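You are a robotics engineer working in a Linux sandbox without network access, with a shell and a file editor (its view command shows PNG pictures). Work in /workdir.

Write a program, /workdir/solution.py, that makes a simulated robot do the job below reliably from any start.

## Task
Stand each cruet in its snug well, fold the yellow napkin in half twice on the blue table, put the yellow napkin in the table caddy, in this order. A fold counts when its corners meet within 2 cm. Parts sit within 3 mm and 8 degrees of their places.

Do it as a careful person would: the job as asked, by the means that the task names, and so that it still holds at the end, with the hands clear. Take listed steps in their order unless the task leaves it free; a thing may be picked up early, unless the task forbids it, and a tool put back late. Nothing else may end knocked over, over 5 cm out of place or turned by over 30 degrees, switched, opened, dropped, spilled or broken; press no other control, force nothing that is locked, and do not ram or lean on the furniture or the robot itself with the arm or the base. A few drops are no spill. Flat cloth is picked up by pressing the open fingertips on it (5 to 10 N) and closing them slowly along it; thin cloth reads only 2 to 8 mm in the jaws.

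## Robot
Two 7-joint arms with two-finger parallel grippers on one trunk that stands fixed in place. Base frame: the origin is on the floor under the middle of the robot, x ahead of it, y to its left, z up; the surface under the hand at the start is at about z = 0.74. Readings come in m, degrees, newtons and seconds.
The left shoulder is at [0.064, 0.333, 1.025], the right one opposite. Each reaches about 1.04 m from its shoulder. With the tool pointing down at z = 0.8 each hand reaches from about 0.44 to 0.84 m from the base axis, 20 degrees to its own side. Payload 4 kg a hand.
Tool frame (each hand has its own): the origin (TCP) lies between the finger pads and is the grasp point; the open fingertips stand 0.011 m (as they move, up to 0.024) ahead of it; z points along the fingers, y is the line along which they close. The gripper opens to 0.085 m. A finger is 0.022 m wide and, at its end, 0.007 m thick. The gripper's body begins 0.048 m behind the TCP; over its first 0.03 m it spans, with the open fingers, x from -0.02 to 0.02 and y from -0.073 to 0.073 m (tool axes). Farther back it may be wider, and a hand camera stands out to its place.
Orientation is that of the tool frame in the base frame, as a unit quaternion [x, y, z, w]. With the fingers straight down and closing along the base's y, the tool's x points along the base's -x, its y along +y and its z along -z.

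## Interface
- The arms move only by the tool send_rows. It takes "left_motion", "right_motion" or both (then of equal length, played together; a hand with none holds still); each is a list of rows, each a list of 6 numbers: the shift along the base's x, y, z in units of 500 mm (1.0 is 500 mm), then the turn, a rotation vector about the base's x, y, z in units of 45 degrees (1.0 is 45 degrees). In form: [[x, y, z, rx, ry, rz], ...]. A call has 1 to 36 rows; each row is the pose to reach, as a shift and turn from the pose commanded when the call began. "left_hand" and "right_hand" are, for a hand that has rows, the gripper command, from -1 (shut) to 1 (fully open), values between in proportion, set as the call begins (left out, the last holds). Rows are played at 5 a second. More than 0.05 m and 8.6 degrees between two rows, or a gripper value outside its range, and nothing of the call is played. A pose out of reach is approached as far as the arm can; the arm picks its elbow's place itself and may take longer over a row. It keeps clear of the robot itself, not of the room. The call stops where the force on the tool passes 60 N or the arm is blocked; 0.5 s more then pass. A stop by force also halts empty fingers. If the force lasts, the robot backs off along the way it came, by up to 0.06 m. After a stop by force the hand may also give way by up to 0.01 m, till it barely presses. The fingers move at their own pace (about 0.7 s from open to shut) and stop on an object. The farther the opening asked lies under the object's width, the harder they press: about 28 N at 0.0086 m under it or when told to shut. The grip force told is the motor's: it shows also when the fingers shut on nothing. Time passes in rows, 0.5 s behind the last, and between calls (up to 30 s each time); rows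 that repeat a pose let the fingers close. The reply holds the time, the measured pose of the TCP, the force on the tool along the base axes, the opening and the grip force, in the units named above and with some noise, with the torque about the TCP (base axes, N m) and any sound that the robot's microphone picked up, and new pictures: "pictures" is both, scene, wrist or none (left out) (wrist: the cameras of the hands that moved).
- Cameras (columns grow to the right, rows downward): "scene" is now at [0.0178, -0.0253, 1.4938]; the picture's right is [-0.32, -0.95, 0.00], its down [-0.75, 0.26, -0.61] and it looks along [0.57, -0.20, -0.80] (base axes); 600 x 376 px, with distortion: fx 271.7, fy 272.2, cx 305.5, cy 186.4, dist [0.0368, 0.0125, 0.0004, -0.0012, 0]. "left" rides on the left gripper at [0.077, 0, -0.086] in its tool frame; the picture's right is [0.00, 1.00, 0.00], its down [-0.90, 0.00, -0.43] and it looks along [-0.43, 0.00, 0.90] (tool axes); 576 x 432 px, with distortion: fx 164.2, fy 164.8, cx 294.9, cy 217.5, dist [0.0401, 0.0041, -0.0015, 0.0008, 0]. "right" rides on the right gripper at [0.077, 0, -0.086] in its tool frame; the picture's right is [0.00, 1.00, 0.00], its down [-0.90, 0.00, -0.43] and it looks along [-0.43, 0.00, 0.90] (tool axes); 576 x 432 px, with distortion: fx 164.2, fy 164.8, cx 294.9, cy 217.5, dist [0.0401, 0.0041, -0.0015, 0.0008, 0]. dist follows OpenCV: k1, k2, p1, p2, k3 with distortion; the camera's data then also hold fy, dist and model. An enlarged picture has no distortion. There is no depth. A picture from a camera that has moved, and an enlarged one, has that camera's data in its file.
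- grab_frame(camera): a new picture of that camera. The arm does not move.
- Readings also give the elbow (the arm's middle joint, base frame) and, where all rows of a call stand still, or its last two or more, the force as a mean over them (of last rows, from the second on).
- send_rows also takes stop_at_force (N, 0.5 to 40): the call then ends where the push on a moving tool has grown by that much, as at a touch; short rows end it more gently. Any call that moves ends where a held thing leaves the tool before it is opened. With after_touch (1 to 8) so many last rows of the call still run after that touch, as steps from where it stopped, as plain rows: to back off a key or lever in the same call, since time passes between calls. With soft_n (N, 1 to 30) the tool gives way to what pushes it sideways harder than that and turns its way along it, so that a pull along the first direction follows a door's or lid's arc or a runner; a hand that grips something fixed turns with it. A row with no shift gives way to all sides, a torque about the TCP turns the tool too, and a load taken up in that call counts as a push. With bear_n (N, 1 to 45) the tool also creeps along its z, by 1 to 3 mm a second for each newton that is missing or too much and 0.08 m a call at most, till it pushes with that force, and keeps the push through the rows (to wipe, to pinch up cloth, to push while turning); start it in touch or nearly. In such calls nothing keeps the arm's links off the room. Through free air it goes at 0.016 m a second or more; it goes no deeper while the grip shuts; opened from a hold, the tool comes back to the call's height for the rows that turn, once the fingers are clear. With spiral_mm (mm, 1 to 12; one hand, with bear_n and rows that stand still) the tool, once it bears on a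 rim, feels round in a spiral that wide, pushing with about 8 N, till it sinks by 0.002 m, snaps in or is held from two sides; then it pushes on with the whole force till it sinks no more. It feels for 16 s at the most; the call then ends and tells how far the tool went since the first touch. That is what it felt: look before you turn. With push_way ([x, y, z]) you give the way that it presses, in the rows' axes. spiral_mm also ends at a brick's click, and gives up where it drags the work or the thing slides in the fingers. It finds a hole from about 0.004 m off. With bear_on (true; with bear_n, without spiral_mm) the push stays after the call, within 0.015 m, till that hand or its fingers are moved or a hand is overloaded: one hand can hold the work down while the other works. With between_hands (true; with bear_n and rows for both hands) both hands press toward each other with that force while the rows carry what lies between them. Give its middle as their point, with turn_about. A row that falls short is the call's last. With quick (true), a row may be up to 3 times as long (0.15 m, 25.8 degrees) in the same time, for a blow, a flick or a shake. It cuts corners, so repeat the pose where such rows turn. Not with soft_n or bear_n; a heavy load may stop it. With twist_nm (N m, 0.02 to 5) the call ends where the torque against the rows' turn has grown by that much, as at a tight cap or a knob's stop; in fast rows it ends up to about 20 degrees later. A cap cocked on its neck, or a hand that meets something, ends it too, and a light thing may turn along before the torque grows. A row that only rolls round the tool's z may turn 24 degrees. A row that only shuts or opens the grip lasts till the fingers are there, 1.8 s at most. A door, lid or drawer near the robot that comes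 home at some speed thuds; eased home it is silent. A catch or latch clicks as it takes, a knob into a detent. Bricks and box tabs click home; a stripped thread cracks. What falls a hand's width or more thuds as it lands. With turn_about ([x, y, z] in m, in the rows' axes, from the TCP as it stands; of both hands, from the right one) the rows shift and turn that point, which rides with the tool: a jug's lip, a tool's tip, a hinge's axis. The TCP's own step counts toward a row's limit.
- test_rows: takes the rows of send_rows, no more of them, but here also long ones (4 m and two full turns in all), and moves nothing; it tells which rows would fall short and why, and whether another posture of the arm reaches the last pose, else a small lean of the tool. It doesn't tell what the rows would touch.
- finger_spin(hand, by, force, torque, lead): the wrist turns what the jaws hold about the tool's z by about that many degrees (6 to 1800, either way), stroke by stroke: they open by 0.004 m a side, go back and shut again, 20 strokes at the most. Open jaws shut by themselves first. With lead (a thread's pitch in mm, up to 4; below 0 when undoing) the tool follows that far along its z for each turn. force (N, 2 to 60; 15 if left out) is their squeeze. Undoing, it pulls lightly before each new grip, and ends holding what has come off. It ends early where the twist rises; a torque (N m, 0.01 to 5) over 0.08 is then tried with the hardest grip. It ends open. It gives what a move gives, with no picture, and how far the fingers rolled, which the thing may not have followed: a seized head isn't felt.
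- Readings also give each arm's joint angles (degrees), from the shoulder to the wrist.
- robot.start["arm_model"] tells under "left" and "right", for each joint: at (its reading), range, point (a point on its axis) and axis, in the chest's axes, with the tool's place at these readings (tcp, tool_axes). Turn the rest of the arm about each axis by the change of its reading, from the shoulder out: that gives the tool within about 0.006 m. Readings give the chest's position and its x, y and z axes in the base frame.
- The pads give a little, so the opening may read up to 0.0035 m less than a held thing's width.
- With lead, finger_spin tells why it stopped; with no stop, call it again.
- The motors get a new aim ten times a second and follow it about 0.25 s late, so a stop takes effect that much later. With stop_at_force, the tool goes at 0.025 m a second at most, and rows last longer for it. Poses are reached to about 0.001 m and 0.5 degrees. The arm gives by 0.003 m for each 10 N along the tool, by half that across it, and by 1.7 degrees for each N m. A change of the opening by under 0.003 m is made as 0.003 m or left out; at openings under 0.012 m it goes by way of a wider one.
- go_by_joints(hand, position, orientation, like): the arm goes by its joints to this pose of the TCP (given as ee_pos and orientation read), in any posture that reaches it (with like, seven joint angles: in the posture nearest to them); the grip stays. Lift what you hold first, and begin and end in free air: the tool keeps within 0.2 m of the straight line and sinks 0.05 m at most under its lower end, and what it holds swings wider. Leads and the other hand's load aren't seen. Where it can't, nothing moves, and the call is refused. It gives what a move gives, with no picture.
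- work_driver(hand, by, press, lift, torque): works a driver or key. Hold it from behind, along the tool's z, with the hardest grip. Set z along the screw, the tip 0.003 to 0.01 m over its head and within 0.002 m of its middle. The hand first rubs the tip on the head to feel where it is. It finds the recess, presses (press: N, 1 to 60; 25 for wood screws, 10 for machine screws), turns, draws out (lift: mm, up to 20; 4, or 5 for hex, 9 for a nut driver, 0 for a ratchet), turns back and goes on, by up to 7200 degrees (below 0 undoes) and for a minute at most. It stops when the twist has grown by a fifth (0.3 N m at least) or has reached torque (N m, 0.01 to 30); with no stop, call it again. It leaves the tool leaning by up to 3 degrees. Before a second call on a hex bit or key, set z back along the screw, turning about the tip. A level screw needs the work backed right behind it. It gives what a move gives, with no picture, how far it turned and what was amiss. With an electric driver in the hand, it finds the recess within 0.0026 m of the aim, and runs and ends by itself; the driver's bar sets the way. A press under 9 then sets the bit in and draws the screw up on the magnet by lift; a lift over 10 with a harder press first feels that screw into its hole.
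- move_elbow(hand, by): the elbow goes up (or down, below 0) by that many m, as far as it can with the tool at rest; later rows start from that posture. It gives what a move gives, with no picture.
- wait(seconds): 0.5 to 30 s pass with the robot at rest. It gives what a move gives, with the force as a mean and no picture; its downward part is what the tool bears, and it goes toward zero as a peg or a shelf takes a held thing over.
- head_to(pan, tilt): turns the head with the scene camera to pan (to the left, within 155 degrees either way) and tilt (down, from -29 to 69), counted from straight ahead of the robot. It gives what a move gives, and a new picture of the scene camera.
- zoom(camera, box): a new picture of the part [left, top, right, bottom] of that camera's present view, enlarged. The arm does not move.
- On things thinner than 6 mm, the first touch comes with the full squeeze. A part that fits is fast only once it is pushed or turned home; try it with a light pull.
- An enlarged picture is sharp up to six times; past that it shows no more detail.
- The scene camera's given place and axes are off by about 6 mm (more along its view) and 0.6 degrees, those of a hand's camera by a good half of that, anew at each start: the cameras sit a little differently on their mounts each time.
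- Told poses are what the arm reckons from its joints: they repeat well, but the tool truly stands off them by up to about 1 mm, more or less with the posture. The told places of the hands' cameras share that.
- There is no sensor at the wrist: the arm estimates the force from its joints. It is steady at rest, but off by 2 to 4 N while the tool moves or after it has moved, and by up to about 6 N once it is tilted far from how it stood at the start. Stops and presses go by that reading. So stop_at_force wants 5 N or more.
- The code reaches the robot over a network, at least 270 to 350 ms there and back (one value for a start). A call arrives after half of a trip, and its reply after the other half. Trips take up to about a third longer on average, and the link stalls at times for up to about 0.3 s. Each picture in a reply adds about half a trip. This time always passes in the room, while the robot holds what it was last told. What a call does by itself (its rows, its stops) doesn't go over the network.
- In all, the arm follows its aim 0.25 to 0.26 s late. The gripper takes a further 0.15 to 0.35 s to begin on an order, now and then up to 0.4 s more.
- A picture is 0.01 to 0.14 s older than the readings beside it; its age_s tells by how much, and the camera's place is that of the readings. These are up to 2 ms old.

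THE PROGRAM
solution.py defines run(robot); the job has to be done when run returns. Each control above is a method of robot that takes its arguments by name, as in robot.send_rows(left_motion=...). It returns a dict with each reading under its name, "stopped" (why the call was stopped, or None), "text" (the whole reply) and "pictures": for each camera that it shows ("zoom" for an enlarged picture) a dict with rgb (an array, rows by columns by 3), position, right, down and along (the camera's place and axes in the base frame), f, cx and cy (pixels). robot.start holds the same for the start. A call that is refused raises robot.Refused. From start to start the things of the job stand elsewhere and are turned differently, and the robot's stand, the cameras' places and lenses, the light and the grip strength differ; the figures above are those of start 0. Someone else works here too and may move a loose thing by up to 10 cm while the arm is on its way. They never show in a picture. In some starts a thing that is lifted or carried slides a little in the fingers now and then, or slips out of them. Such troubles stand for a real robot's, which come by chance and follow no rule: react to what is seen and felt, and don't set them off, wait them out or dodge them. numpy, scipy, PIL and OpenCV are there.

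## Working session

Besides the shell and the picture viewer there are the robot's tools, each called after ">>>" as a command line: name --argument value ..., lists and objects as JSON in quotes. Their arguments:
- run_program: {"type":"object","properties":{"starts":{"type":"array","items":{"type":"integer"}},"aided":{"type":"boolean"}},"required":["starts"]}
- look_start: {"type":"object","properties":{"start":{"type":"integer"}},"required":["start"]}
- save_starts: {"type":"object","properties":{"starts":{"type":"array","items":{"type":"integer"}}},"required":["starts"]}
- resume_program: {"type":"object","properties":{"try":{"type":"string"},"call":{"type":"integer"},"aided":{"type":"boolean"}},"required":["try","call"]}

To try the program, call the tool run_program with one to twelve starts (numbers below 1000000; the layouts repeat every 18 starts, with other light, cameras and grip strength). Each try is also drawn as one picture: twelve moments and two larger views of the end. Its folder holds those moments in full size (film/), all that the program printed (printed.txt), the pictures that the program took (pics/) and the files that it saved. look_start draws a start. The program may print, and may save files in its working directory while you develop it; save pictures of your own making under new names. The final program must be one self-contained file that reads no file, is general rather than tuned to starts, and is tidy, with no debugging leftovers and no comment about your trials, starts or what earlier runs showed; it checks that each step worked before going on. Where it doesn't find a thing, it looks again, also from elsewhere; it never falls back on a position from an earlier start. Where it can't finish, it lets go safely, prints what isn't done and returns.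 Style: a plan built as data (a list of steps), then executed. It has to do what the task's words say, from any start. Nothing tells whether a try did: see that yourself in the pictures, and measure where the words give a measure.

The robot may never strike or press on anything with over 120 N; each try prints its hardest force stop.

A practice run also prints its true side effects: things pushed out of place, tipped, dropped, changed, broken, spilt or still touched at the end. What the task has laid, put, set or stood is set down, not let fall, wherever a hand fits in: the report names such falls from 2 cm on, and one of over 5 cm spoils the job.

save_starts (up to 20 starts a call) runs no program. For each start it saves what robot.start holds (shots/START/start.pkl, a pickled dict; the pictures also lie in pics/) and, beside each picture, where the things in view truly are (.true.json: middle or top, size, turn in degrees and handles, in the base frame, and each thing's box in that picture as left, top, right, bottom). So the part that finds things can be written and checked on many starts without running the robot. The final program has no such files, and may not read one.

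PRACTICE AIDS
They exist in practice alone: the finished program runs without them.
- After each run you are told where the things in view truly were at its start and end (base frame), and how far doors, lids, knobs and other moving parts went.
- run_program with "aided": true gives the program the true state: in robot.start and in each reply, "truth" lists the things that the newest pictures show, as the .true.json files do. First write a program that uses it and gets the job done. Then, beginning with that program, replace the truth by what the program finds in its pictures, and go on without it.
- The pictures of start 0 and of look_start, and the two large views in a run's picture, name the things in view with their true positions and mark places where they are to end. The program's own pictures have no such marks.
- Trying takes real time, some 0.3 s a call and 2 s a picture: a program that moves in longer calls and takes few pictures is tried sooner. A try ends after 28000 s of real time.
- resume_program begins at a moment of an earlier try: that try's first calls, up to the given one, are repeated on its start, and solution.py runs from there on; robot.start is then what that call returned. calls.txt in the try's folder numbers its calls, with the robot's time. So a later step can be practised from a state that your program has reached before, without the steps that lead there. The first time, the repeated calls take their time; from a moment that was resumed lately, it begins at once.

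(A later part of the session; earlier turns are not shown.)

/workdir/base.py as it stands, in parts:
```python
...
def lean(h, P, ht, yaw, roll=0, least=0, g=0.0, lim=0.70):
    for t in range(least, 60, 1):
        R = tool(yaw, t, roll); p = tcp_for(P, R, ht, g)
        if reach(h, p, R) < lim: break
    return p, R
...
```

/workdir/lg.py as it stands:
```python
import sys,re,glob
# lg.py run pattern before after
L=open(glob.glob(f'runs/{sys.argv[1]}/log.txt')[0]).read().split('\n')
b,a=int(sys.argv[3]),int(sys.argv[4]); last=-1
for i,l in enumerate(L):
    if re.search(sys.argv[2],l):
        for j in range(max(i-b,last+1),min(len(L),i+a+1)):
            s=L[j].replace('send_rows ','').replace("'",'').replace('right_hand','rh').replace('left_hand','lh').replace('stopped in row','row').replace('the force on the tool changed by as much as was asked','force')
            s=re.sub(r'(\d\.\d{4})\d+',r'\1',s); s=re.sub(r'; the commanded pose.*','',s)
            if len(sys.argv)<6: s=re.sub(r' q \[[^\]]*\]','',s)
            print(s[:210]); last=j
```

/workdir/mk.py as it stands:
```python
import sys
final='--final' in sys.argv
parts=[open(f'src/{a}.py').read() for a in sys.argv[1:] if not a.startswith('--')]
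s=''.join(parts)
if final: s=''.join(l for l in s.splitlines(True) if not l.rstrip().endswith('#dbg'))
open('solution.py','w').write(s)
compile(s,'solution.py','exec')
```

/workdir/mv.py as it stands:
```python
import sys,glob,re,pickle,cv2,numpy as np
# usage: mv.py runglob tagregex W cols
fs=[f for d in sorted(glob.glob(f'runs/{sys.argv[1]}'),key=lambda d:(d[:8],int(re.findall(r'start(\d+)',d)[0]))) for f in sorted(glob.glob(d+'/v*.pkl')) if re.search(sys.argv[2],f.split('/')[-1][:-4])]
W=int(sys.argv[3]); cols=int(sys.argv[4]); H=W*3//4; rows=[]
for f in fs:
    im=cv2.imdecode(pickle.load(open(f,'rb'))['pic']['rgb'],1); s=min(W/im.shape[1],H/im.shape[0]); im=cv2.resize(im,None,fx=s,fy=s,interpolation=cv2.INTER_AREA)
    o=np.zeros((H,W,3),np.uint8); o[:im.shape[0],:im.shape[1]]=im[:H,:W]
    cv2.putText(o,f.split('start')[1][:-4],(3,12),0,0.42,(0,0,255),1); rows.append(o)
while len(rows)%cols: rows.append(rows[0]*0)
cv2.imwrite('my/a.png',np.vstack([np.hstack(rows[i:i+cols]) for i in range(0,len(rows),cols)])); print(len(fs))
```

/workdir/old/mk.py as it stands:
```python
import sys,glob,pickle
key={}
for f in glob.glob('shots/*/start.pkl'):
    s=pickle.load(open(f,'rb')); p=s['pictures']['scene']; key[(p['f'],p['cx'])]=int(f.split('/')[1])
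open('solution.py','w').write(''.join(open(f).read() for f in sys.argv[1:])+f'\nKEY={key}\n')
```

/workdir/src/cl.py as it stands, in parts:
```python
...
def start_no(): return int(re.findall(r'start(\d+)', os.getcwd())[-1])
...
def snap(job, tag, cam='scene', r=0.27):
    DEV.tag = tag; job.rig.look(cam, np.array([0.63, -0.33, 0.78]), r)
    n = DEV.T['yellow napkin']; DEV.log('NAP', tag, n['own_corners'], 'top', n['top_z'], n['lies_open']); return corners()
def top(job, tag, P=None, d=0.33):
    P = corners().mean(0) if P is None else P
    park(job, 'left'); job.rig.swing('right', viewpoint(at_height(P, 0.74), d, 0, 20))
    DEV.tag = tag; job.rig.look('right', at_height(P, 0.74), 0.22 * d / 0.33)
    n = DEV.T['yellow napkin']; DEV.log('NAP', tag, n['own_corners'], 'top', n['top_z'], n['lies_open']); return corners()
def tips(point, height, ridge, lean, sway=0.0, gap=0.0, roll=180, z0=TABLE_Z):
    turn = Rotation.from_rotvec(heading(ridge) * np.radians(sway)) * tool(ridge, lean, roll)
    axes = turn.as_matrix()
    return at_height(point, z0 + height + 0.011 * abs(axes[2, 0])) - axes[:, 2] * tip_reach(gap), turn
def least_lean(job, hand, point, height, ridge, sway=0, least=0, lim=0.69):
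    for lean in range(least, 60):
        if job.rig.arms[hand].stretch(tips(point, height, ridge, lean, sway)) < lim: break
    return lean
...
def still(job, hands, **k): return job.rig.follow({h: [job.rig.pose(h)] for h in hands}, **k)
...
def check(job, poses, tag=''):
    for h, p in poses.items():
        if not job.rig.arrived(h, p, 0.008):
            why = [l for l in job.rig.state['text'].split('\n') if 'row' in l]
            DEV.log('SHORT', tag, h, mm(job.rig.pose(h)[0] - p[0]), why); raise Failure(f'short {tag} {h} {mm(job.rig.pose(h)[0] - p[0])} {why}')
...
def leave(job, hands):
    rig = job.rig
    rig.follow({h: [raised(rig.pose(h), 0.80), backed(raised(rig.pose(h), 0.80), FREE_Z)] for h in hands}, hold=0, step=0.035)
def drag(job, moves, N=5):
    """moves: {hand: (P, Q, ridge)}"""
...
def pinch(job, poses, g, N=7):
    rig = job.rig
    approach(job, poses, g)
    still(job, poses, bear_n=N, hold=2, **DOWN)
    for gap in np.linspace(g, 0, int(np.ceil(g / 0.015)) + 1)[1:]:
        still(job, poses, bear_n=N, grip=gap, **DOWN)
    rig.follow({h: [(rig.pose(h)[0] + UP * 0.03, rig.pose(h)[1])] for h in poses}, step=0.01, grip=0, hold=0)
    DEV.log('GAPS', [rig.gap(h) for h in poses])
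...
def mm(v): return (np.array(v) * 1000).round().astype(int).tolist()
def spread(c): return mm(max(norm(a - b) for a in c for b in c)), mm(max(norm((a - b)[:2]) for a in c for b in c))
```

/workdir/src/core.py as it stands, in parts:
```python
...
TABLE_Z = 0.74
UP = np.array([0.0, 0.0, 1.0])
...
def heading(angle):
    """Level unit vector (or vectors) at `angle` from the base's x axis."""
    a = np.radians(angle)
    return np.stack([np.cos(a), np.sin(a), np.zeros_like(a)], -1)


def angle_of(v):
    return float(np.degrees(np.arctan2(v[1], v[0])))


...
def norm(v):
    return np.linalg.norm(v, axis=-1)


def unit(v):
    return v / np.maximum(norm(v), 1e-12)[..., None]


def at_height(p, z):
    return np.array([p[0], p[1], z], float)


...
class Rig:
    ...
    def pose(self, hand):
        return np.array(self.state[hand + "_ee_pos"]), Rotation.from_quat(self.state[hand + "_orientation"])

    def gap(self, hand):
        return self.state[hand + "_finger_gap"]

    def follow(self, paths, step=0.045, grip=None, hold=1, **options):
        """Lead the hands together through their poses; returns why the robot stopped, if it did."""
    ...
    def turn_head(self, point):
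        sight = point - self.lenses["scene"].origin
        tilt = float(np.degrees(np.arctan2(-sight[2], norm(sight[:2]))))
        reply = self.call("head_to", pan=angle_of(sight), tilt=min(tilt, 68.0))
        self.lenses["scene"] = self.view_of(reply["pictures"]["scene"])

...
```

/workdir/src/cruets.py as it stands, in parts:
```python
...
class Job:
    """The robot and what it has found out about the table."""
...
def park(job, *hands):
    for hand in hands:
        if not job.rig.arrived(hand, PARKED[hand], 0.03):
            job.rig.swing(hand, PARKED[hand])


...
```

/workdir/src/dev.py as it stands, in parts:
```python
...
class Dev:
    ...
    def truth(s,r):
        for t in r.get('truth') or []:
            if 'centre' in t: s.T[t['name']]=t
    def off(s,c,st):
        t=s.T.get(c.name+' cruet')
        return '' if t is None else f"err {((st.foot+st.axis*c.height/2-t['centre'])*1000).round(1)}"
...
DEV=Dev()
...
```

View /workdir/my/a.png

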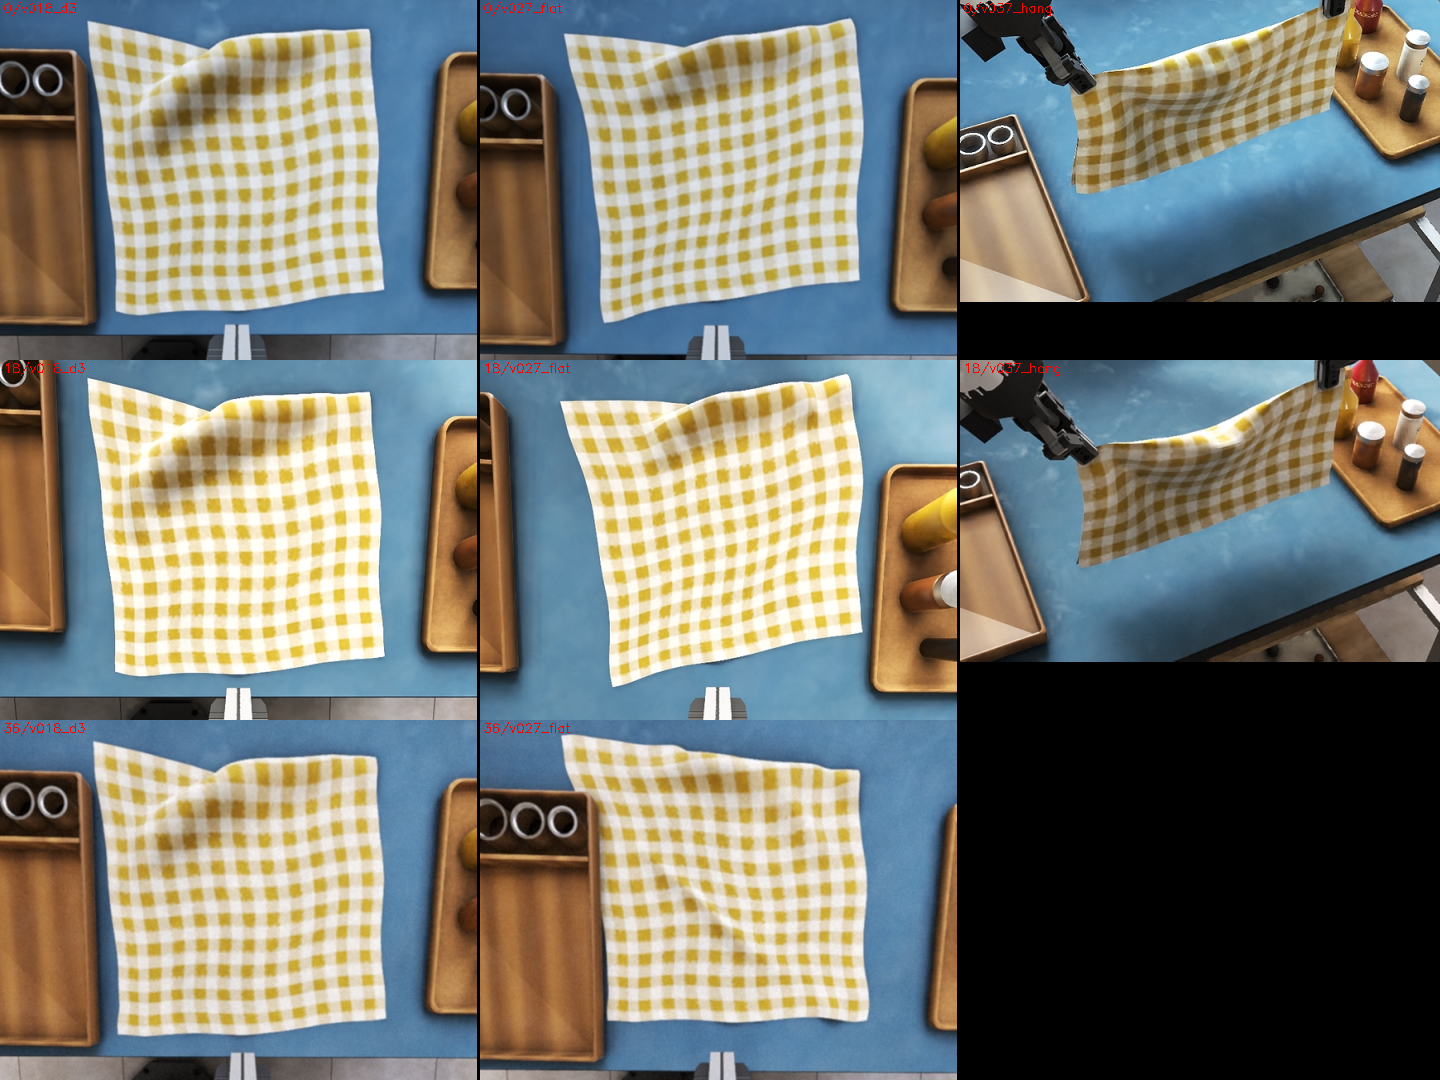

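```bash
cd /workdir; for s in 0 18 72 90 36; do echo == $s; python lg.py 015_start$s 'NAP f1' 0 12 | grep -v zoom | cut -c1-200 | tail -8; done; grep -h "closed" runs/010_start*/log.txt | cut -c1-110 | head -20; cat old/e6.py | head -20
```

```text
== 0
42 t 109.0 {bear_n: 7, push_way: [0, 0, -1], rh: -0.2941} right [0.5694, -0.3267, 0.7668] F [1.9, 1.2, 5.6] gap 0.0296 
43 t 110.8 {bear_n: 7, push_way: [0, 0, -1], rh: -0.6470} right [0.5698, -0.3264, 0.7675] F [0.9, 1.7, 6.6] gap 0.0148 
44 t 116.9 {bear_n: 7, push_way: [0, 0, -1], rh: -1.0} right [0.5698, -0.327, 0.7676] F [2.2, 2.7, 7.1] gap 0.0068 
45 t 118.5 {rh: -1.0} right [0.5681, -0.328, 0.7934] F [-0.4, -1.7, 0.3] gap 0.002 
GAPS [0.002]
46 t 124.0 {} right [0.5643, -0.4588, 0.9411] F [0.3, 0.7, -1.4] gap 0.002 
NAP hang2 [[0.668, -0.427, 0.78], [0.459, -0.305, 0.741], [0.643, -0.511, 0.741], [0.639, -0.476, 0.79]] top 0.937 0.25
48 t 130.7 {} right [0.5702, -0.242, 0.7811] F [-1.1, -0.3, -1.1] gap 0.002 
== 18
43 t 108.1 {bear_n: 7, push_way: [0, 0, -1], rh: -0.2941} right [0.5319, -0.3282, 0.7669] F [-2.0, 0.7, 7.2] gap 0.0288 
44 t 109.9 {bear_n: 7, push_way: [0, 0, -1], rh: -0.6470} right [0.5318, -0.328, 0.7675] F [-4.0, 0.7, 7.2] gap 0.0132 
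45 t 116.0 {bear_n: 7, push_way: [0, 0, -1], rh: -1.0} right [0.5321, -0.3275, 0.7674] F [-1.9, 2.3, 8.2] gap 0.0039 
46 t 117.7 {rh: -1.0} right [0.5301, -0.3282, 0.7933] F [-2.3, 0.6, -1.9] gap 0.0024 
GAPS [0.0024]
47 t 123.2 {} right [0.5249, -0.4578, 0.9407] F [-0.4, 1.8, -2.6] gap 0.0024 
NAP hang2 [[0.608, -0.431, 0.754], [0.597, -0.456, 0.775], [0.574, -0.489, 0.741], [0.596, -0.472, 0.774]] top 0.934 0.09
49 t 129.9 {} right [0.5324, -0.2414, 0.781] F [-2.4, -0.9, -2.3] gap 0.0024 
== 72
44 t 110.4 {bear_n: 7, push_way: [0, 0, -1], rh: -0.2941} right [0.5956, -0.3138, 0.767] F [-1.1, 1.7, 7.3] gap 0.0262 
45 t 112.1 {bear_n: 7, push_way: [0, 0, -1], rh: -0.6470} right [0.5948, -0.3138, 0.7677] F [-1.8, 1.7, 8.4] gap 0.014 
46 t 118.1 {bear_n: 7, push_way: [0, 0, -1], rh: -1.0} right [0.5948, -0.3148, 0.7673] F [-2.1, -1.2, 7.9] gap 0.0032 
47 t 119.8 {rh: -1.0} right [0.5936, -0.3152, 0.793] F [-0.3, -1.1, 0.0] gap 0.0021 
GAPS [0.0021]
48 t 125.2 {} right [0.5923, -0.4456, 0.9405] F [-0.8, -0.7, -1.8] gap 0.0021 
NAP hang2 [[0.654, -0.43, 0.772], [0.656, -0.215, 0.741], [0.652, -0.474, 0.741], [0.596, -0.46, 0.774]] top 0.936 0.21
50 t 131.9 {} right [0.593, -0.2293, 0.7815] F [-2.0, -2.1, 1.0] gap 0.0021 
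== 90
46 t 134.1 {lh: 0.0588, rh: 0.0588} left [0.6487, -0.2321, 0.7677] F [-1.6, -2.3, 0.9] gap 0.0446 right [0.643, -0.3589, 0.7671] F [0.8, 0.1, -0.7] gap 0.0446 
      stops so far: 1, the hardest at 60 N
47 t 135.8 {bear_n: 7, push_way: [0, 0, -1]} left [0.649, -0.2327, 0.7643] F [-3.0, -1.6, 4.8] gap 0.0446 right [0.6444, -0.3587, 0.7642] F [-0.3, -0.5, 7.2] gap 0.0454 
      stops so far: 1, the hardest at 60 N
48 t 138.0 {bear_n: 7, push_way: [0, 0, -1], lh: -0.2941, rh: -0.2941} left [0.6511, -0.2327, 0.7655] F [-0.1, -2.3, 7.4] gap 0.0281 right [0.6459, -0.3592, 0.766] F [2.0, -0.5, 7.2] gap 0.0292 
      stops so far: 1, the hardest at 60 N
49 t 140.1 {bear_n: 7, push_way: [0, 0, -1], lh: -0.6470, rh: -0.6470} left [0.651, -0.2327, 0.7659] F [0.3, -2.3, 6.9] gap 0.0137 right [0.6457, -0.3588, 0.7667] F [1.0, -0.4, 7.6] gap 0.0148 
      stops so far: 1, the hardest at 60 N
== 36
44 t 122.3 {bear_n: 7, push_way: [0, 0, -1]} left [0.6354, -0.2963, 0.7604] F [-2.4, 4.7, 3.5] gap 0.0455 right [0.6287, -0.4264, 0.7655] F [-0.3, 0.7, 7.1] gap 0.0451 
45 t 124.4 {bear_n: 7, push_way: [0, 0, -1], lh: -0.2941, rh: -0.2941} left [0.6353, -0.2969, 0.761] F [-3.5, 5.7, 6.9] gap 0.0304 right [0.629, -0.4266, 0.7673] F [-0.4, -1.0, 7.5] gap 0.0276 
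46 t 126.3 {bear_n: 7, push_way: [0, 0, -1], lh: -0.6470, rh: -0.6470} left [0.634, -0.2976, 0.7616] F [-5.1, 5.0, 8.1] gap 0.0161 right [0.6288, -0.4267, 0.7678] F [-1.1, -0.6, 6.5] gap 0.0136 
47 t 132.6 {bear_n: 7, push_way: [0, 0, -1], lh: -1.0, rh: -1.0} left [0.6345, -0.298, 0.7613] F [-2.9, 2.7, 7.0] gap 0.0 right [0.6293, -0.4265, 0.7674] F [-0.5, -1.2, 7.9] gap 0.0021 
48 t 134.3 {lh: -1.0, rh: -1.0} left [0.6356, -0.2962, 0.7862] F [-0.3, 2.3, 0.6] gap 0.0 right [0.6283, -0.4274, 0.7928] F [0.6, 0.0, -0.2] gap 0.0021 
GAPS [0.0, 0.0021]
49 t 139.3 {} left [0.6838, -0.2248, 0.9332] F [-1.6, 2.7, 1.4] gap 0.0 right [0.6777, -0.3572, 0.9372] F [0.6, -0.1, -0.4] gap 0.0021 
short [[0, 0, -1], [0, 1, 0]]
closed t 39.2 left [0.5355, -0.2035, 0.7655] F [-0.2, -0.1, 6.9] gap 0.002 27.5 q [44.0, 71.4, -10.9, 35.4, 7.
closed t 39.2 right [0.5301, -0.4653, 0.7654] F [-1.7, 1.0, 7.8] gap 0.002 28.0 q [-18.7, 45.0, -3.8, 97.3, 4.
closed t 74.6 right [0.5307, -0.1449, 0.7705] F [-0.4, -3.2, -1.3] gap 0.0 20.7 q [6.1, 49.1, -25.3, 92.6, 27.
closed t 43.4 left [0.5357, -0.2032, 0.7655] F [0.4, 0.3, 6.9] gap 0.0021 13.7 q [44.1, 71.1, -10.4, 35.9, 7.1
closed t 43.4 right [0.5291, -0.4671, 0.7651] F [-0.7, 1.4, 7.7] gap 0.0021 36.2 q [-18.6, 45.0, -3.5, 97.2, 4
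closed t 81.8 right [0.5303, -0.1538, 0.7655] F [-2.9, 4.0, 6.8] gap 0.0 28.9 q [6.0, 48.8, -24.0, 94.3, 27.6,
closed t 42.6 left [0.535, -0.2029, 0.7649] F [0.1, 0.6, 7.1] gap 0.0021 31.1 q [44.5, 71.0, -9.2, 36.2, 6.2, 
closed t 42.6 right [0.528, -0.4656, 0.7654] F [0.2, -0.6, 7.5] gap 0.0024 6.9 q [-18.4, 44.9, -3.5, 97.5, 4.3
closed t 83.0 right [0.5477, -0.2833, 0.766] F [0.8, -0.1, 6.8] gap 0.0049 4.7 q [-10.1, 47.8, -24.5, 96.9, 27
closed t 44.9 left [0.5398, -0.2034, 0.7653] F [-0.6, 0.5, 7.0] gap 0.0019 30.1 q [43.6, 70.8, -9.8, 36.8, 5.7
closed t 44.9 right [0.5361, -0.4669, 0.7655] F [-2.0, -0.2, 7.6] gap 0.0024 9.2 q [-17.8, 45.5, -2.8, 96.0, 3
closed t 86.4 right [0.5833, -0.198, 0.7661] F [0.0, 0.2, 7.4] gap 0.0049 7.7 q [2.3, 51.3, -20.3, 86.0, 21.7,
closed t 42.1 left [0.5404, -0.2037, 0.7659] F [-1.2, 1.4, 7.1] gap 0.0021 41.5 q [43.7, 71.4, -10.0, 35.2, 6.
closed t 42.1 right [0.5341, -0.4672, 0.7652] F [-2.1, -2.0, 6.1] gap 0.0024 6.4 q [-18.0, 45.4, -2.9, 96.2, 3
closed t 81.7 right [0.5449, -0.1815, 0.7666] F [-1.6, -0.2, 6.8] gap 0.0063 13.4 q [3.5, 48.6, -22.0, 93.5, 2
closed t 46.4 left [0.532, -0.2037, 0.7654] F [0.9, -0.7, 7.0] gap 0.0022 5.3 q [45.1, 71.6, -9.8, 34.6, 7.9, 
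closed t 46.4 right [0.5245, -0.4653, 0.7654] F [-1.5, 0.7, 6.9] gap 0.0014 28.7 q [-18.8, 44.5, -3.9, 98.6, 4
closed t 85.7 right [0.4962, -0.2878, 0.7659] F [-0.1, 0.4, 5.4] gap 0.0079 28.7 q [-10.3, 43.4, -23.2, 107.6,
def run(robot):
    b = Bot(robot); k = KEY[fingerprint(robot)] // 18
    jump(b,'right',[0.52,-0.45,0.98],tool(0,0,180))
    b.go('left', [0.40, 0.15, 1.05], tool(0))
    fold1(b, g=[0.04,0.04,0.04,0.05,0.05,0.032][k], sweep=k%2==1)
    c=corners(b); A=(c[0]+c[1])/2; B=(c[2]+c[3])/2; e=flat(A-B); yaw=yawof(e)-90; n=unit(yaw); R=tool(yaw,0,180)
    mode=['flip','zig','hang','flip','zig','hang'][k]; g=0.05; s0=0.008; dep=[0.075,0.075,0.075,0.04,0.04,0.05][k]
    def at(P,ht,R=R): return (tcp_for(P,R,ht,0),R)
    P=(A+B)/2+n*dep if mode=='hang' else A+n*dep-e*(s0+g/2)
    b.path({'right':[(tcp_for(P,R,0.08,g),R),(tcp_for(P,R,0.008,g),R)]},grip={'right':g},hold=2,pictures='wrist')
    pinch1(b,'right',g)
    b.path({'right':[at(P,0.04)]},step=0.012,grip={'right':0},pictures='wrist'); brief(b.last,'lift')
    if mode=='flip':
        T=B+n*dep+e*(s0+g); M=(P+T)/2
        R2=Rot.from_rotvec(n*np.radians(40))*R
        b.path({'right':[at(M,0.11),(at(T,0.035)[0],R2)]},step=0.015,hold=2,pictures='wrist'); brief(b.last,'over')
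        b.path({'right':[(b.pose('right')[0]-e*0.03,None)]},grip={'right':0.06},hold=3,step=0.008)
    elif mode=='zig':
        Q=A+n*dep-e*0.04
        b.path({'right':[at(P-e*0.05,0.2),at(Q+e*0.03,0.33)]},step=0.025,hold=4,pictures='wrist')
```

```bash
cd /workdir; cat >> src/cl.py <<'E'
X, Y = heading(0), heading(90)
class Hold:
    def __init__(s, job, P, ridge, lean, g, h=0.004, N=7):
        s.job, s.lean, s.ridge = job, lean, ridge; s.M = at_height(np.mean(list(P.values()), 0), 0)
        s.off = {k: (p - s.M)[:2] @ heading(ridge)[:2] for k, p in P.items()}
        pinch(job, {k: tips(P[k], h, ridge, lean[k], gap=g) for k in P}, g, N)
    def go(s, pts, z0=TABLE_Z, **kw):
        w = [{k: tips(at_height(m, 0) + heading(u) * o, ht, u, s.lean[k], sway, z0=z0) for k, o in s.off.items()} for m, ht, u, sway in pts]
        s.job.rig.follow({k: [q[k] for q in w] for k in s.off}, **kw); check(s.job, w[-1], 'hold')
    def release(s, d, g=0.02):
        rig = s.job.rig; still(s.job, s.off, grip=g, hold=2)
        rig.follow({h: [(rig.pose(h)[0] + d * 0.02 + UP * 0.03, rig.pose(h)[1])] for h in s.off}, step=0.012, hold=0); leave(s.job, s.off)
def flatten(job, far=0.42):
    c = snap(job, 'start')
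    drag(job, {'right': (c[1] - X * 0.016 - Y * 0.025, np.array([0.46, -0.19, 0]), 0)}); c = snap(job, 'd1')
    P = c[3] + Y * 0.025; H = c[1] + X * 0.02 - Y * 0.02
    drag(job, {'left': (H, H, -50), 'right': (P, H + heading(-43) * far, 0)}, N=7); return top(job, 'flat')
def fold1(job, c, g=0.04, sway=15):
    e = unit(at_height(c[1] - c[2], 0))
    ML = c[1] + unit(c[0] - c[1]) * 0.167; MR = c[2] + unit(c[3] - Y * 0.02 - c[2]) * 0.167
    P = {'left': ML - e * 0.025, 'right': MR + e * 0.025}; ridge = angle_of(MR - ML)
    H = Hold(job, P, ridge, {'left': least_lean(job, 'left', P['left'], 0.06, ridge), 'right': 5}, g)
    E = np.array([0.48, -0.32, 0]); d = -X
    H.go([(H.M, 0.09, ridge, 8), (H.M, 0.175, ridge, 20), (E - d * 0.21, 0.175, -90, 30)], step=0.015, hold=4)
    H.go([(E - d * 0.17, 0.135, -90, 30), (E - d * 0.025, 0.025, -90, sway), (E, 0.012, -90, sway)], step=0.012, hold=2)
    H.release(d); c = top(job, 'f1'); print('fold1', mm(c[0] - c[1]), mm(c[3] - c[2]), 'len', mm(norm(c[1] - c[2])), mm(norm(c[0] - c[3]))); return c
E
cat > src/x4.py <<'E'

def trial(robot):
    job = Job(robot); rig = job.rig; DEV.truth(robot.start); k = start_no() // 18
    dep, g, N = [(0.08, 0.07, 7), (0.06, 0.07, 7), (0.04, 0.07, 7), (0.08, 0.085, 10), (0.06, 0.055, 10), (0.025, 0.07, 10)][k]
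    park(job, 'left'); rig.turn_head(np.array([0.6, -0.3, 0.74]))
    c = fold1(job, flatten(job, [0.41, 0.43][k % 2]))
    A, B = (c[0] + c[1]) / 2, (c[2] + c[3]) / 2; e = unit(at_height(A - B, 0)); M = (A + B) / 2
    n = heading(angle_of(e) + 90); ridge = angle_of(-n); Pm = M + n * dep
    H = Hold(job, {'right': Pm}, ridge, {'right': 0}, g, 0.006, N); E = Pm + e * 0.08; d = e
    H.go([(Pm, 0.175, ridge, 0), (E - d * 0.21, 0.175, ridge, 0)], step=0.015, hold=4); c = snap(job, 'hang2'); print('hang2', rig.gap('right'), mm(c - rig.pose('right')[0]))
    H.go([(E - d * 0.17, 0.13, ridge, 0), (E - d * 0.025, 0.03, ridge, -25), (E, 0.018, ridge, -25)], step=0.012, hold=2); snap(job, 'laid2')
    H.release(d, 0.025)
    c = top(job, 'f2', E - d * 0.08, 0.25); print('fold2', spread(c), mm(c - c.mean(0)))
E
python mk.py core dev sight cruets cl x4
```

```text
(no output)
```

>>> run_program --starts '[0,18,36,54,72,90]' --aided true

```text
start 0: the program ran to its end; ended at 163 s after 53 calls; force stops 0; side effects: none; picture: runs/019_start0/film.png
truly, at the start (base frame, m): table caddy middle [0.61, 0.027, 0.753], turned -91.0 degrees; oil cruet middle [0.687, -0.572, 0.798], turned 10.0 degrees; vinegar cruet middle [0.732, -0.641, 0.793], turned -144.0 degrees; mustard cruet middle [0.613, -0.571, 0.776], turned 31.0 degrees; salt cruet middle [0.618, -0.639, 0.782], turned -41.0 degrees; pepper cruet middle [0.552, -0.595, 0.779], turned -15.0 degrees; herb cruet middle [0.484, -0.691, 0.77], turned -21.0 degrees; yellow napkin middle [0.66, -0.336, 0.749], its own corners [[0.79, -0.19, 0.741], [0.648, -0.19, 0.741], [0.512, -0.48, 0.741], [0.683, -0.476, 0.741]], 48% lying open; blue table top [0.813, -0.26, 0.74], turned -90.0 degrees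; table caddy top [0.577, 0.028, 0.747], turned -91.0 degrees; cork tray middle [0.628, -0.61, 0.747], turned -90.0 degrees
truly, at the end (base frame, m): table caddy middle [0.61, 0.027, 0.753], turned -91.0 degrees; oil cruet middle [0.687, -0.572, 0.798], turned 10.0 degrees; vinegar cruet middle [0.732, -0.641, 0.793], turned -144.0 degrees; mustard cruet middle [0.613, -0.571, 0.776], turned 31.0 degrees; salt cruet middle [0.618, -0.639, 0.782], turned -41.0 degrees; pepper cruet middle [0.552, -0.595, 0.779], turned -15.0 degrees; herb cruet middle [0.484, -0.691, 0.77], turned -21.0 degrees; yellow napkin middle [0.539, -0.287, 0.748], its own corners [[0.629, -0.35, 0.741], [0.585, -0.368, 0.746], [0.587, -0.394, 0.741], [0.582, -0.388, 0.742]], 27% lying open; blue table top [0.813, -0.26, 0.74], turned -90.0 degrees; table caddy top [0.577, 0.028, 0.747], turned -91.0 degrees; cork tray middle [0.628, -0.61, 0.747], turned -90.0 degrees
fold1 [39, 2, 0] [-7, 7, 0] len 331 324
hang2 0.0028 [[62, 42, -171], [46, 9, -181], [40, -5, -193], [33, -5, -181]]
fold2 (61, 61) [[33, 25, -2], [-11, 7, 3], [-9, -19, -2], [-14, -13, -1]]

start 18: the program ran to its end; ended at 161 s after 53 calls; force stops 0; side effects: none; picture: runs/019_start18/film.png
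truly, at the start (base frame, m): table caddy middle [0.61, 0.027, 0.753], turned -91.0 degrees; oil cruet middle [0.687, -0.572, 0.798], turned 10.0 degrees; vinegar cruet middle [0.732, -0.641, 0.793], turned -144.0 degrees; mustard cruet middle [0.613, -0.571, 0.776], turned 31.0 degrees; salt cruet middle [0.618, -0.639, 0.782], turned -41.0 degrees; pepper cruet middle [0.552, -0.595, 0.779], turned -15.0 degrees; herb cruet middle [0.484, -0.691, 0.77], turned -21.0 degrees; yellow napkin middle [0.66, -0.337, 0.749], its own corners [[0.79, -0.19, 0.741], [0.648, -0.19, 0.741], [0.512, -0.48, 0.741], [0.683, -0.477, 0.741]], 48% lying open; blue table top [0.813, -0.26, 0.74], turned -90.0 degrees; table caddy top [0.577, 0.028, 0.747], turned -91.0 degrees; cork tray middle [0.628, -0.61, 0.747], turned -90.0 degrees
truly, at the end (base frame, m): table caddy middle [0.61, 0.027, 0.753], turned -91.0 degrees; oil cruet middle [0.687, -0.572, 0.798], turned 10.0 degrees; vinegar cruet middle [0.732, -0.641, 0.793], turned -144.0 degrees; mustard cruet middle [0.613, -0.571, 0.776], turned 31.0 degrees; salt cruet middle [0.618, -0.639, 0.782], turned -41.0 degrees; pepper cruet middle [0.552, -0.595, 0.779], turned -15.0 degrees; herb cruet middle [0.484, -0.691, 0.77], turned -21.0 degrees; yellow napkin middle [0.549, -0.288, 0.744], its own corners [[0.652, -0.359, 0.741], [0.638, -0.372, 0.742], [0.609, -0.374, 0.742], [0.617, -0.364, 0.743]], 28% lying open; blue table top [0.813, -0.26, 0.74], turned -90.0 degrees; table caddy top [0.577, 0.028, 0.747], turned -91.0 degrees; cork tray middle [0.628, -0.61, 0.747], turned -90.0 degrees
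fold1 [77, 13, 0] [4, -8, 0] len 323 335
hang2 0.0027 [[79, -1, -173], [47, -9, -181], [37, -6, -175], [52, -23, -160]]
fold2 (46, 46) [[23, 8, -1], [9, -5, 0], [-20, -7, 0], [-12, 3, 1]]

start 36: the program ran to its end; ended at 155 s after 53 calls; force stops 0; side effects: none; picture: runs/019_start36/film.png
truly, at the start (base frame, m): table caddy middle [0.61, 0.027, 0.753], turned -91.0 degrees; oil cruet middle [0.687, -0.572, 0.798], turned 10.0 degrees; vinegar cruet middle [0.732, -0.641, 0.793], turned -144.0 degrees; mustard cruet middle [0.613, -0.571, 0.776], turned 31.0 degrees; salt cruet middle [0.618, -0.639, 0.782], turned -41.0 degrees; pepper cruet middle [0.552, -0.595, 0.779], turned -15.0 degrees; herb cruet middle [0.484, -0.691, 0.77], turned -21.0 degrees; yellow napkin middle [0.66, -0.337, 0.749], its own corners [[0.79, -0.19, 0.741], [0.648, -0.19, 0.741], [0.512, -0.48, 0.741], [0.683, -0.477, 0.741]], 48% lying open; blue table top [0.813, -0.26, 0.74], turned -90.0 degrees; table caddy top [0.577, 0.028, 0.747], turned -91.0 degrees; cork tray middle [0.628, -0.61, 0.747], turned -90.0 degrees
truly, at the end (base frame, m): table caddy middle [0.61, 0.027, 0.753], turned -91.0 degrees; oil cruet middle [0.687, -0.572, 0.798], turned 10.0 degrees; vinegar cruet middle [0.732, -0.641, 0.793], turned -144.0 degrees; mustard cruet middle [0.613, -0.571, 0.776], turned 31.0 degrees; salt cruet middle [0.618, -0.639, 0.782], turned -41.0 degrees; pepper cruet middle [0.552, -0.595, 0.779], turned -15.0 degrees; herb cruet middle [0.484, -0.691, 0.77], turned -21.0 degrees; yellow napkin middle [0.543, -0.296, 0.747], its own corners [[0.647, -0.363, 0.741], [0.584, -0.383, 0.741], [0.6, -0.39, 0.741], [0.608, -0.371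, 0.741]], 28% lying open; blue table top [0.813, -0.26, 0.74], turned -90.0 degrees; table caddy top [0.577, 0.028, 0.747], turned -91.0 degrees; cork tray middle [0.628, -0.61, 0.747], turned -90.0 degrees
fold1 [59, 29, 0] [1, 5, 0] len 310 329
hang2 0.0024 [[60, 11, -165], [10, -5, -177], [16, -7, -174], [25, 0, -151]]
fold2 (66, 66) [[37, 14, 0], [-26, -6, 0], [-10, -13, 0], [-2, 6, 0]]

start 54: the program ran to its end; ended at 160 s after 54 calls; force stops 0; side effects: none; picture: runs/019_start54/film.png
truly, at the start (base frame, m): table caddy middle [0.61, 0.027, 0.753], turned -91.0 degrees; oil cruet middle [0.687, -0.572, 0.798], turned 10.0 degrees; vinegar cruet middle [0.732, -0.641, 0.793], turned -144.0 degrees; mustard cruet middle [0.613, -0.571, 0.776], turned 31.0 degrees; salt cruet middle [0.618, -0.639, 0.782], turned -41.0 degrees; pepper cruet middle [0.552, -0.595, 0.779], turned -15.0 degrees; herb cruet middle [0.484, -0.691, 0.77], turned -21.0 degrees; yellow napkin middle [0.66, -0.337, 0.749], its own corners [[0.79, -0.19, 0.741], [0.648, -0.19, 0.741], [0.512, -0.48, 0.741], [0.683, -0.477, 0.741]], 48% lying open; blue table top [0.813, -0.26, 0.74], turned -90.0 degrees; table caddy top [0.577, 0.028, 0.747], turned -91.0 degrees; cork tray middle [0.628, -0.61, 0.747], turned -90.0 degrees
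truly, at the end (base frame, m): table caddy middle [0.61, 0.027, 0.753], turned -91.0 degrees; oil cruet middle [0.687, -0.572, 0.798], turned 10.0 degrees; vinegar cruet middle [0.732, -0.641, 0.793], turned -144.0 degrees; mustard cruet middle [0.613, -0.571, 0.776], turned 31.0 degrees; salt cruet middle [0.618, -0.639, 0.782], turned -41.0 degrees; pepper cruet middle [0.552, -0.595, 0.779], turned -15.0 degrees; herb cruet middle [0.484, -0.691, 0.77], turned -21.0 degrees; yellow napkin middle [0.545, -0.289, 0.751], its own corners [[0.621, -0.37, 0.741], [0.643, -0.386, 0.743], [0.563, -0.384, 0.749], [0.572, -0.375, 0.753]], 28% lying open; blue table top [0.813, -0.26, 0.74], turned -90.0 degrees; table caddy top [0.577, 0.028, 0.747], turned -91.0 degrees; cork tray middle [0.628, -0.61, 0.747], turned -90.0 degrees
fold1 [30, 21, 10] [9, 9, 0] len 326 336
hang2 0.0027 [[66, 52, -185], [81, 26, -193], [36, -32, -166], [46, -46, -148]]
fold2 (80, 80) [[21, 9, -6], [43, -7, -4], [-37, -5, 2], [-28, 4, 6]]

start 72: the program ran to its end; ended at 153 s after 52 calls; force stops 0; side effects: none; picture: runs/019_start72/film.png
truly, at the start (base frame, m): table caddy middle [0.61, 0.027, 0.753], turned -91.0 degrees; oil cruet middle [0.687, -0.572, 0.798], turned 10.0 degrees; vinegar cruet middle [0.732, -0.641, 0.793], turned -144.0 degrees; mustard cruet middle [0.613, -0.571, 0.776], turned 31.0 degrees; salt cruet middle [0.618, -0.639, 0.782], turned -41.0 degrees; pepper cruet middle [0.552, -0.595, 0.779], turned -15.0 degrees; herb cruet middle [0.484, -0.691, 0.77], turned -21.0 degrees; yellow napkin middle [0.66, -0.337, 0.749], its own corners [[0.79, -0.19, 0.741], [0.648, -0.19, 0.741], [0.512, -0.48, 0.741], [0.683, -0.477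, 0.741]], 48% lying open; blue table top [0.813, -0.26, 0.74], turned -90.0 degrees; table caddy top [0.577, 0.028, 0.747], turned -91.0 degrees
truly, at the end (base frame, m): table caddy middle [0.61, 0.027, 0.753], turned -91.0 degrees; oil cruet middle [0.687, -0.572, 0.798], turned 10.0 degrees; vinegar cruet middle [0.732, -0.641, 0.793], turned -144.0 degrees; mustard cruet middle [0.613, -0.571, 0.776], turned 31.0 degrees; salt cruet middle [0.618, -0.639, 0.782], turned -41.0 degrees; pepper cruet middle [0.552, -0.595, 0.779], turned -15.0 degrees; herb cruet middle [0.484, -0.691, 0.77], turned -21.0 degrees; yellow napkin middle [0.55, -0.284, 0.749], its own corners [[0.654, -0.309, 0.741], [0.6, -0.37, 0.741], [0.616, -0.382, 0.741], [0.626, -0.355, 0.741]], 27% lying open; blue table top [0.813, -0.26, 0.74], turned -90.0 degrees; table caddy top [0.577, 0.028, 0.747], turned -91.0 degrees; cork tray middle [0.628, -0.61, 0.747], turned -90.0 degrees
fold1 [32, 16, 12] [-5, 5, 0] len 318 328
hang2 0.0024 [[88, 61, -136], [30, -8, -171], [43, -15, -179], [57, -3, -143]]
fold2 (82, 82) [[30, 45, 0], [-24, -16, 0], [-8, -28, 0], [2, -1, 0]]

start 90: the program ran to its end; ended at 71 s after 21 calls; force stops 0; side effects: none; picture: runs/019_start90/film.png
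truly, at the start (base frame, m): table caddy middle [0.61, 0.027, 0.753], turned -91.0 degrees; oil cruet middle [0.687, -0.572, 0.798], turned 10.0 degrees; vinegar cruet middle [0.732, -0.641, 0.793], turned -144.0 degrees; mustard cruet middle [0.613, -0.571, 0.776], turned 31.0 degrees; salt cruet middle [0.618, -0.639, 0.782], turned -41.0 degrees; pepper cruet middle [0.552, -0.595, 0.779], turned -15.0 degrees; herb cruet middle [0.484, -0.691, 0.77], turned -21.0 degrees; yellow napkin middle [0.66, -0.336, 0.749], its own corners [[0.79, -0.19, 0.741], [0.648, -0.19, 0.741], [0.512, -0.48, 0.741], [0.683, -0.476, 0.741]], 48% lying open; blue table top [0.813, -0.26, 0.74], turned -90.0 degrees; table caddy top [0.577, 0.028, 0.747], turned -91.0 degrees; cork tray middle [0.628, -0.61, 0.747], turned -90.0 degrees
truly, at the end (base frame, m): table caddy middle [0.61, 0.027, 0.753], turned -91.0 degrees; oil cruet middle [0.687, -0.572, 0.798], turned 10.0 degrees; vinegar cruet middle [0.732, -0.641, 0.793], turned -144.0 degrees; mustard cruet middle [0.613, -0.571, 0.776], turned 31.0 degrees; salt cruet middle [0.618, -0.639, 0.782], turned -41.0 degrees; pepper cruet middle [0.552, -0.595, 0.779], turned -15.0 degrees; herb cruet middle [0.484, -0.691, 0.77], turned -21.0 degrees; yellow napkin middle [0.83, -0.52, 0.753], its own corners [[0.851, -0.34, 0.75], [0.784, -0.439, 0.741], [0.7, -0.476, 0.744], [0.829, -0.583, 0.751]], 33% lying open; blue table top [0.813, -0.26, 0.74], turned -90.0 degrees; table caddy top [0.577, 0.028, 0.747], turned -91.0 degrees; cork tray middle [0.628, -0.61, 0.747], turned -90.0 degrees; blue t-shirt middle [1.069, 0.116, 0.773], its own corners (two of the hem, then the upper outer ends) [[1.004, 0.114, 0.741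], [1.058, 0.11, 0.741], [1.105, 0.018, 0.741], [1.016, 0.189, 0.741]], the middle of its top edge [1.136, 0.105, 0.742], 18% lying open; coffee jug middle [0.927, 0.4, 0.975], turned 0.0 degrees; radio tuning knob middle [1.049, 0.341, 0.956], turned to 0.0 degrees (shut 0.0, open 270.0); radio volume knob middle [1.049, 0.388, 0.956], turned to 0.0 degrees (shut 0.0, open 270.0)
truly, parts that move: radio tuning knob turns from 0 (shut) to 270 (open) degrees: 0 at the start, 0 to 0 on the way, 0 at the end; radio volume knob turns from 0 (shut) to 270 (open) degrees: 0 at the start, 0 to 0 on the way, 0 at the end
FAILED short approach left [-62, 347, 193] ['left hand out of reach, approached as far as the arm can: row 1 (row 1: joint 4 at its end (1 is at the shoulder); short by 0.033 m and 2.0 degrees)', 'right hand out of reach, approached as far as the arm can: row 1 (row 1: joint 4 at its end (1 is at the shoulder); short by 0.011 m and 2.0 degrees)']
```

```bash
cd /workdir; python mv.py '019_start*' '_(flat|f1|hang2|f2)$' 330 4
```

```text
21
```

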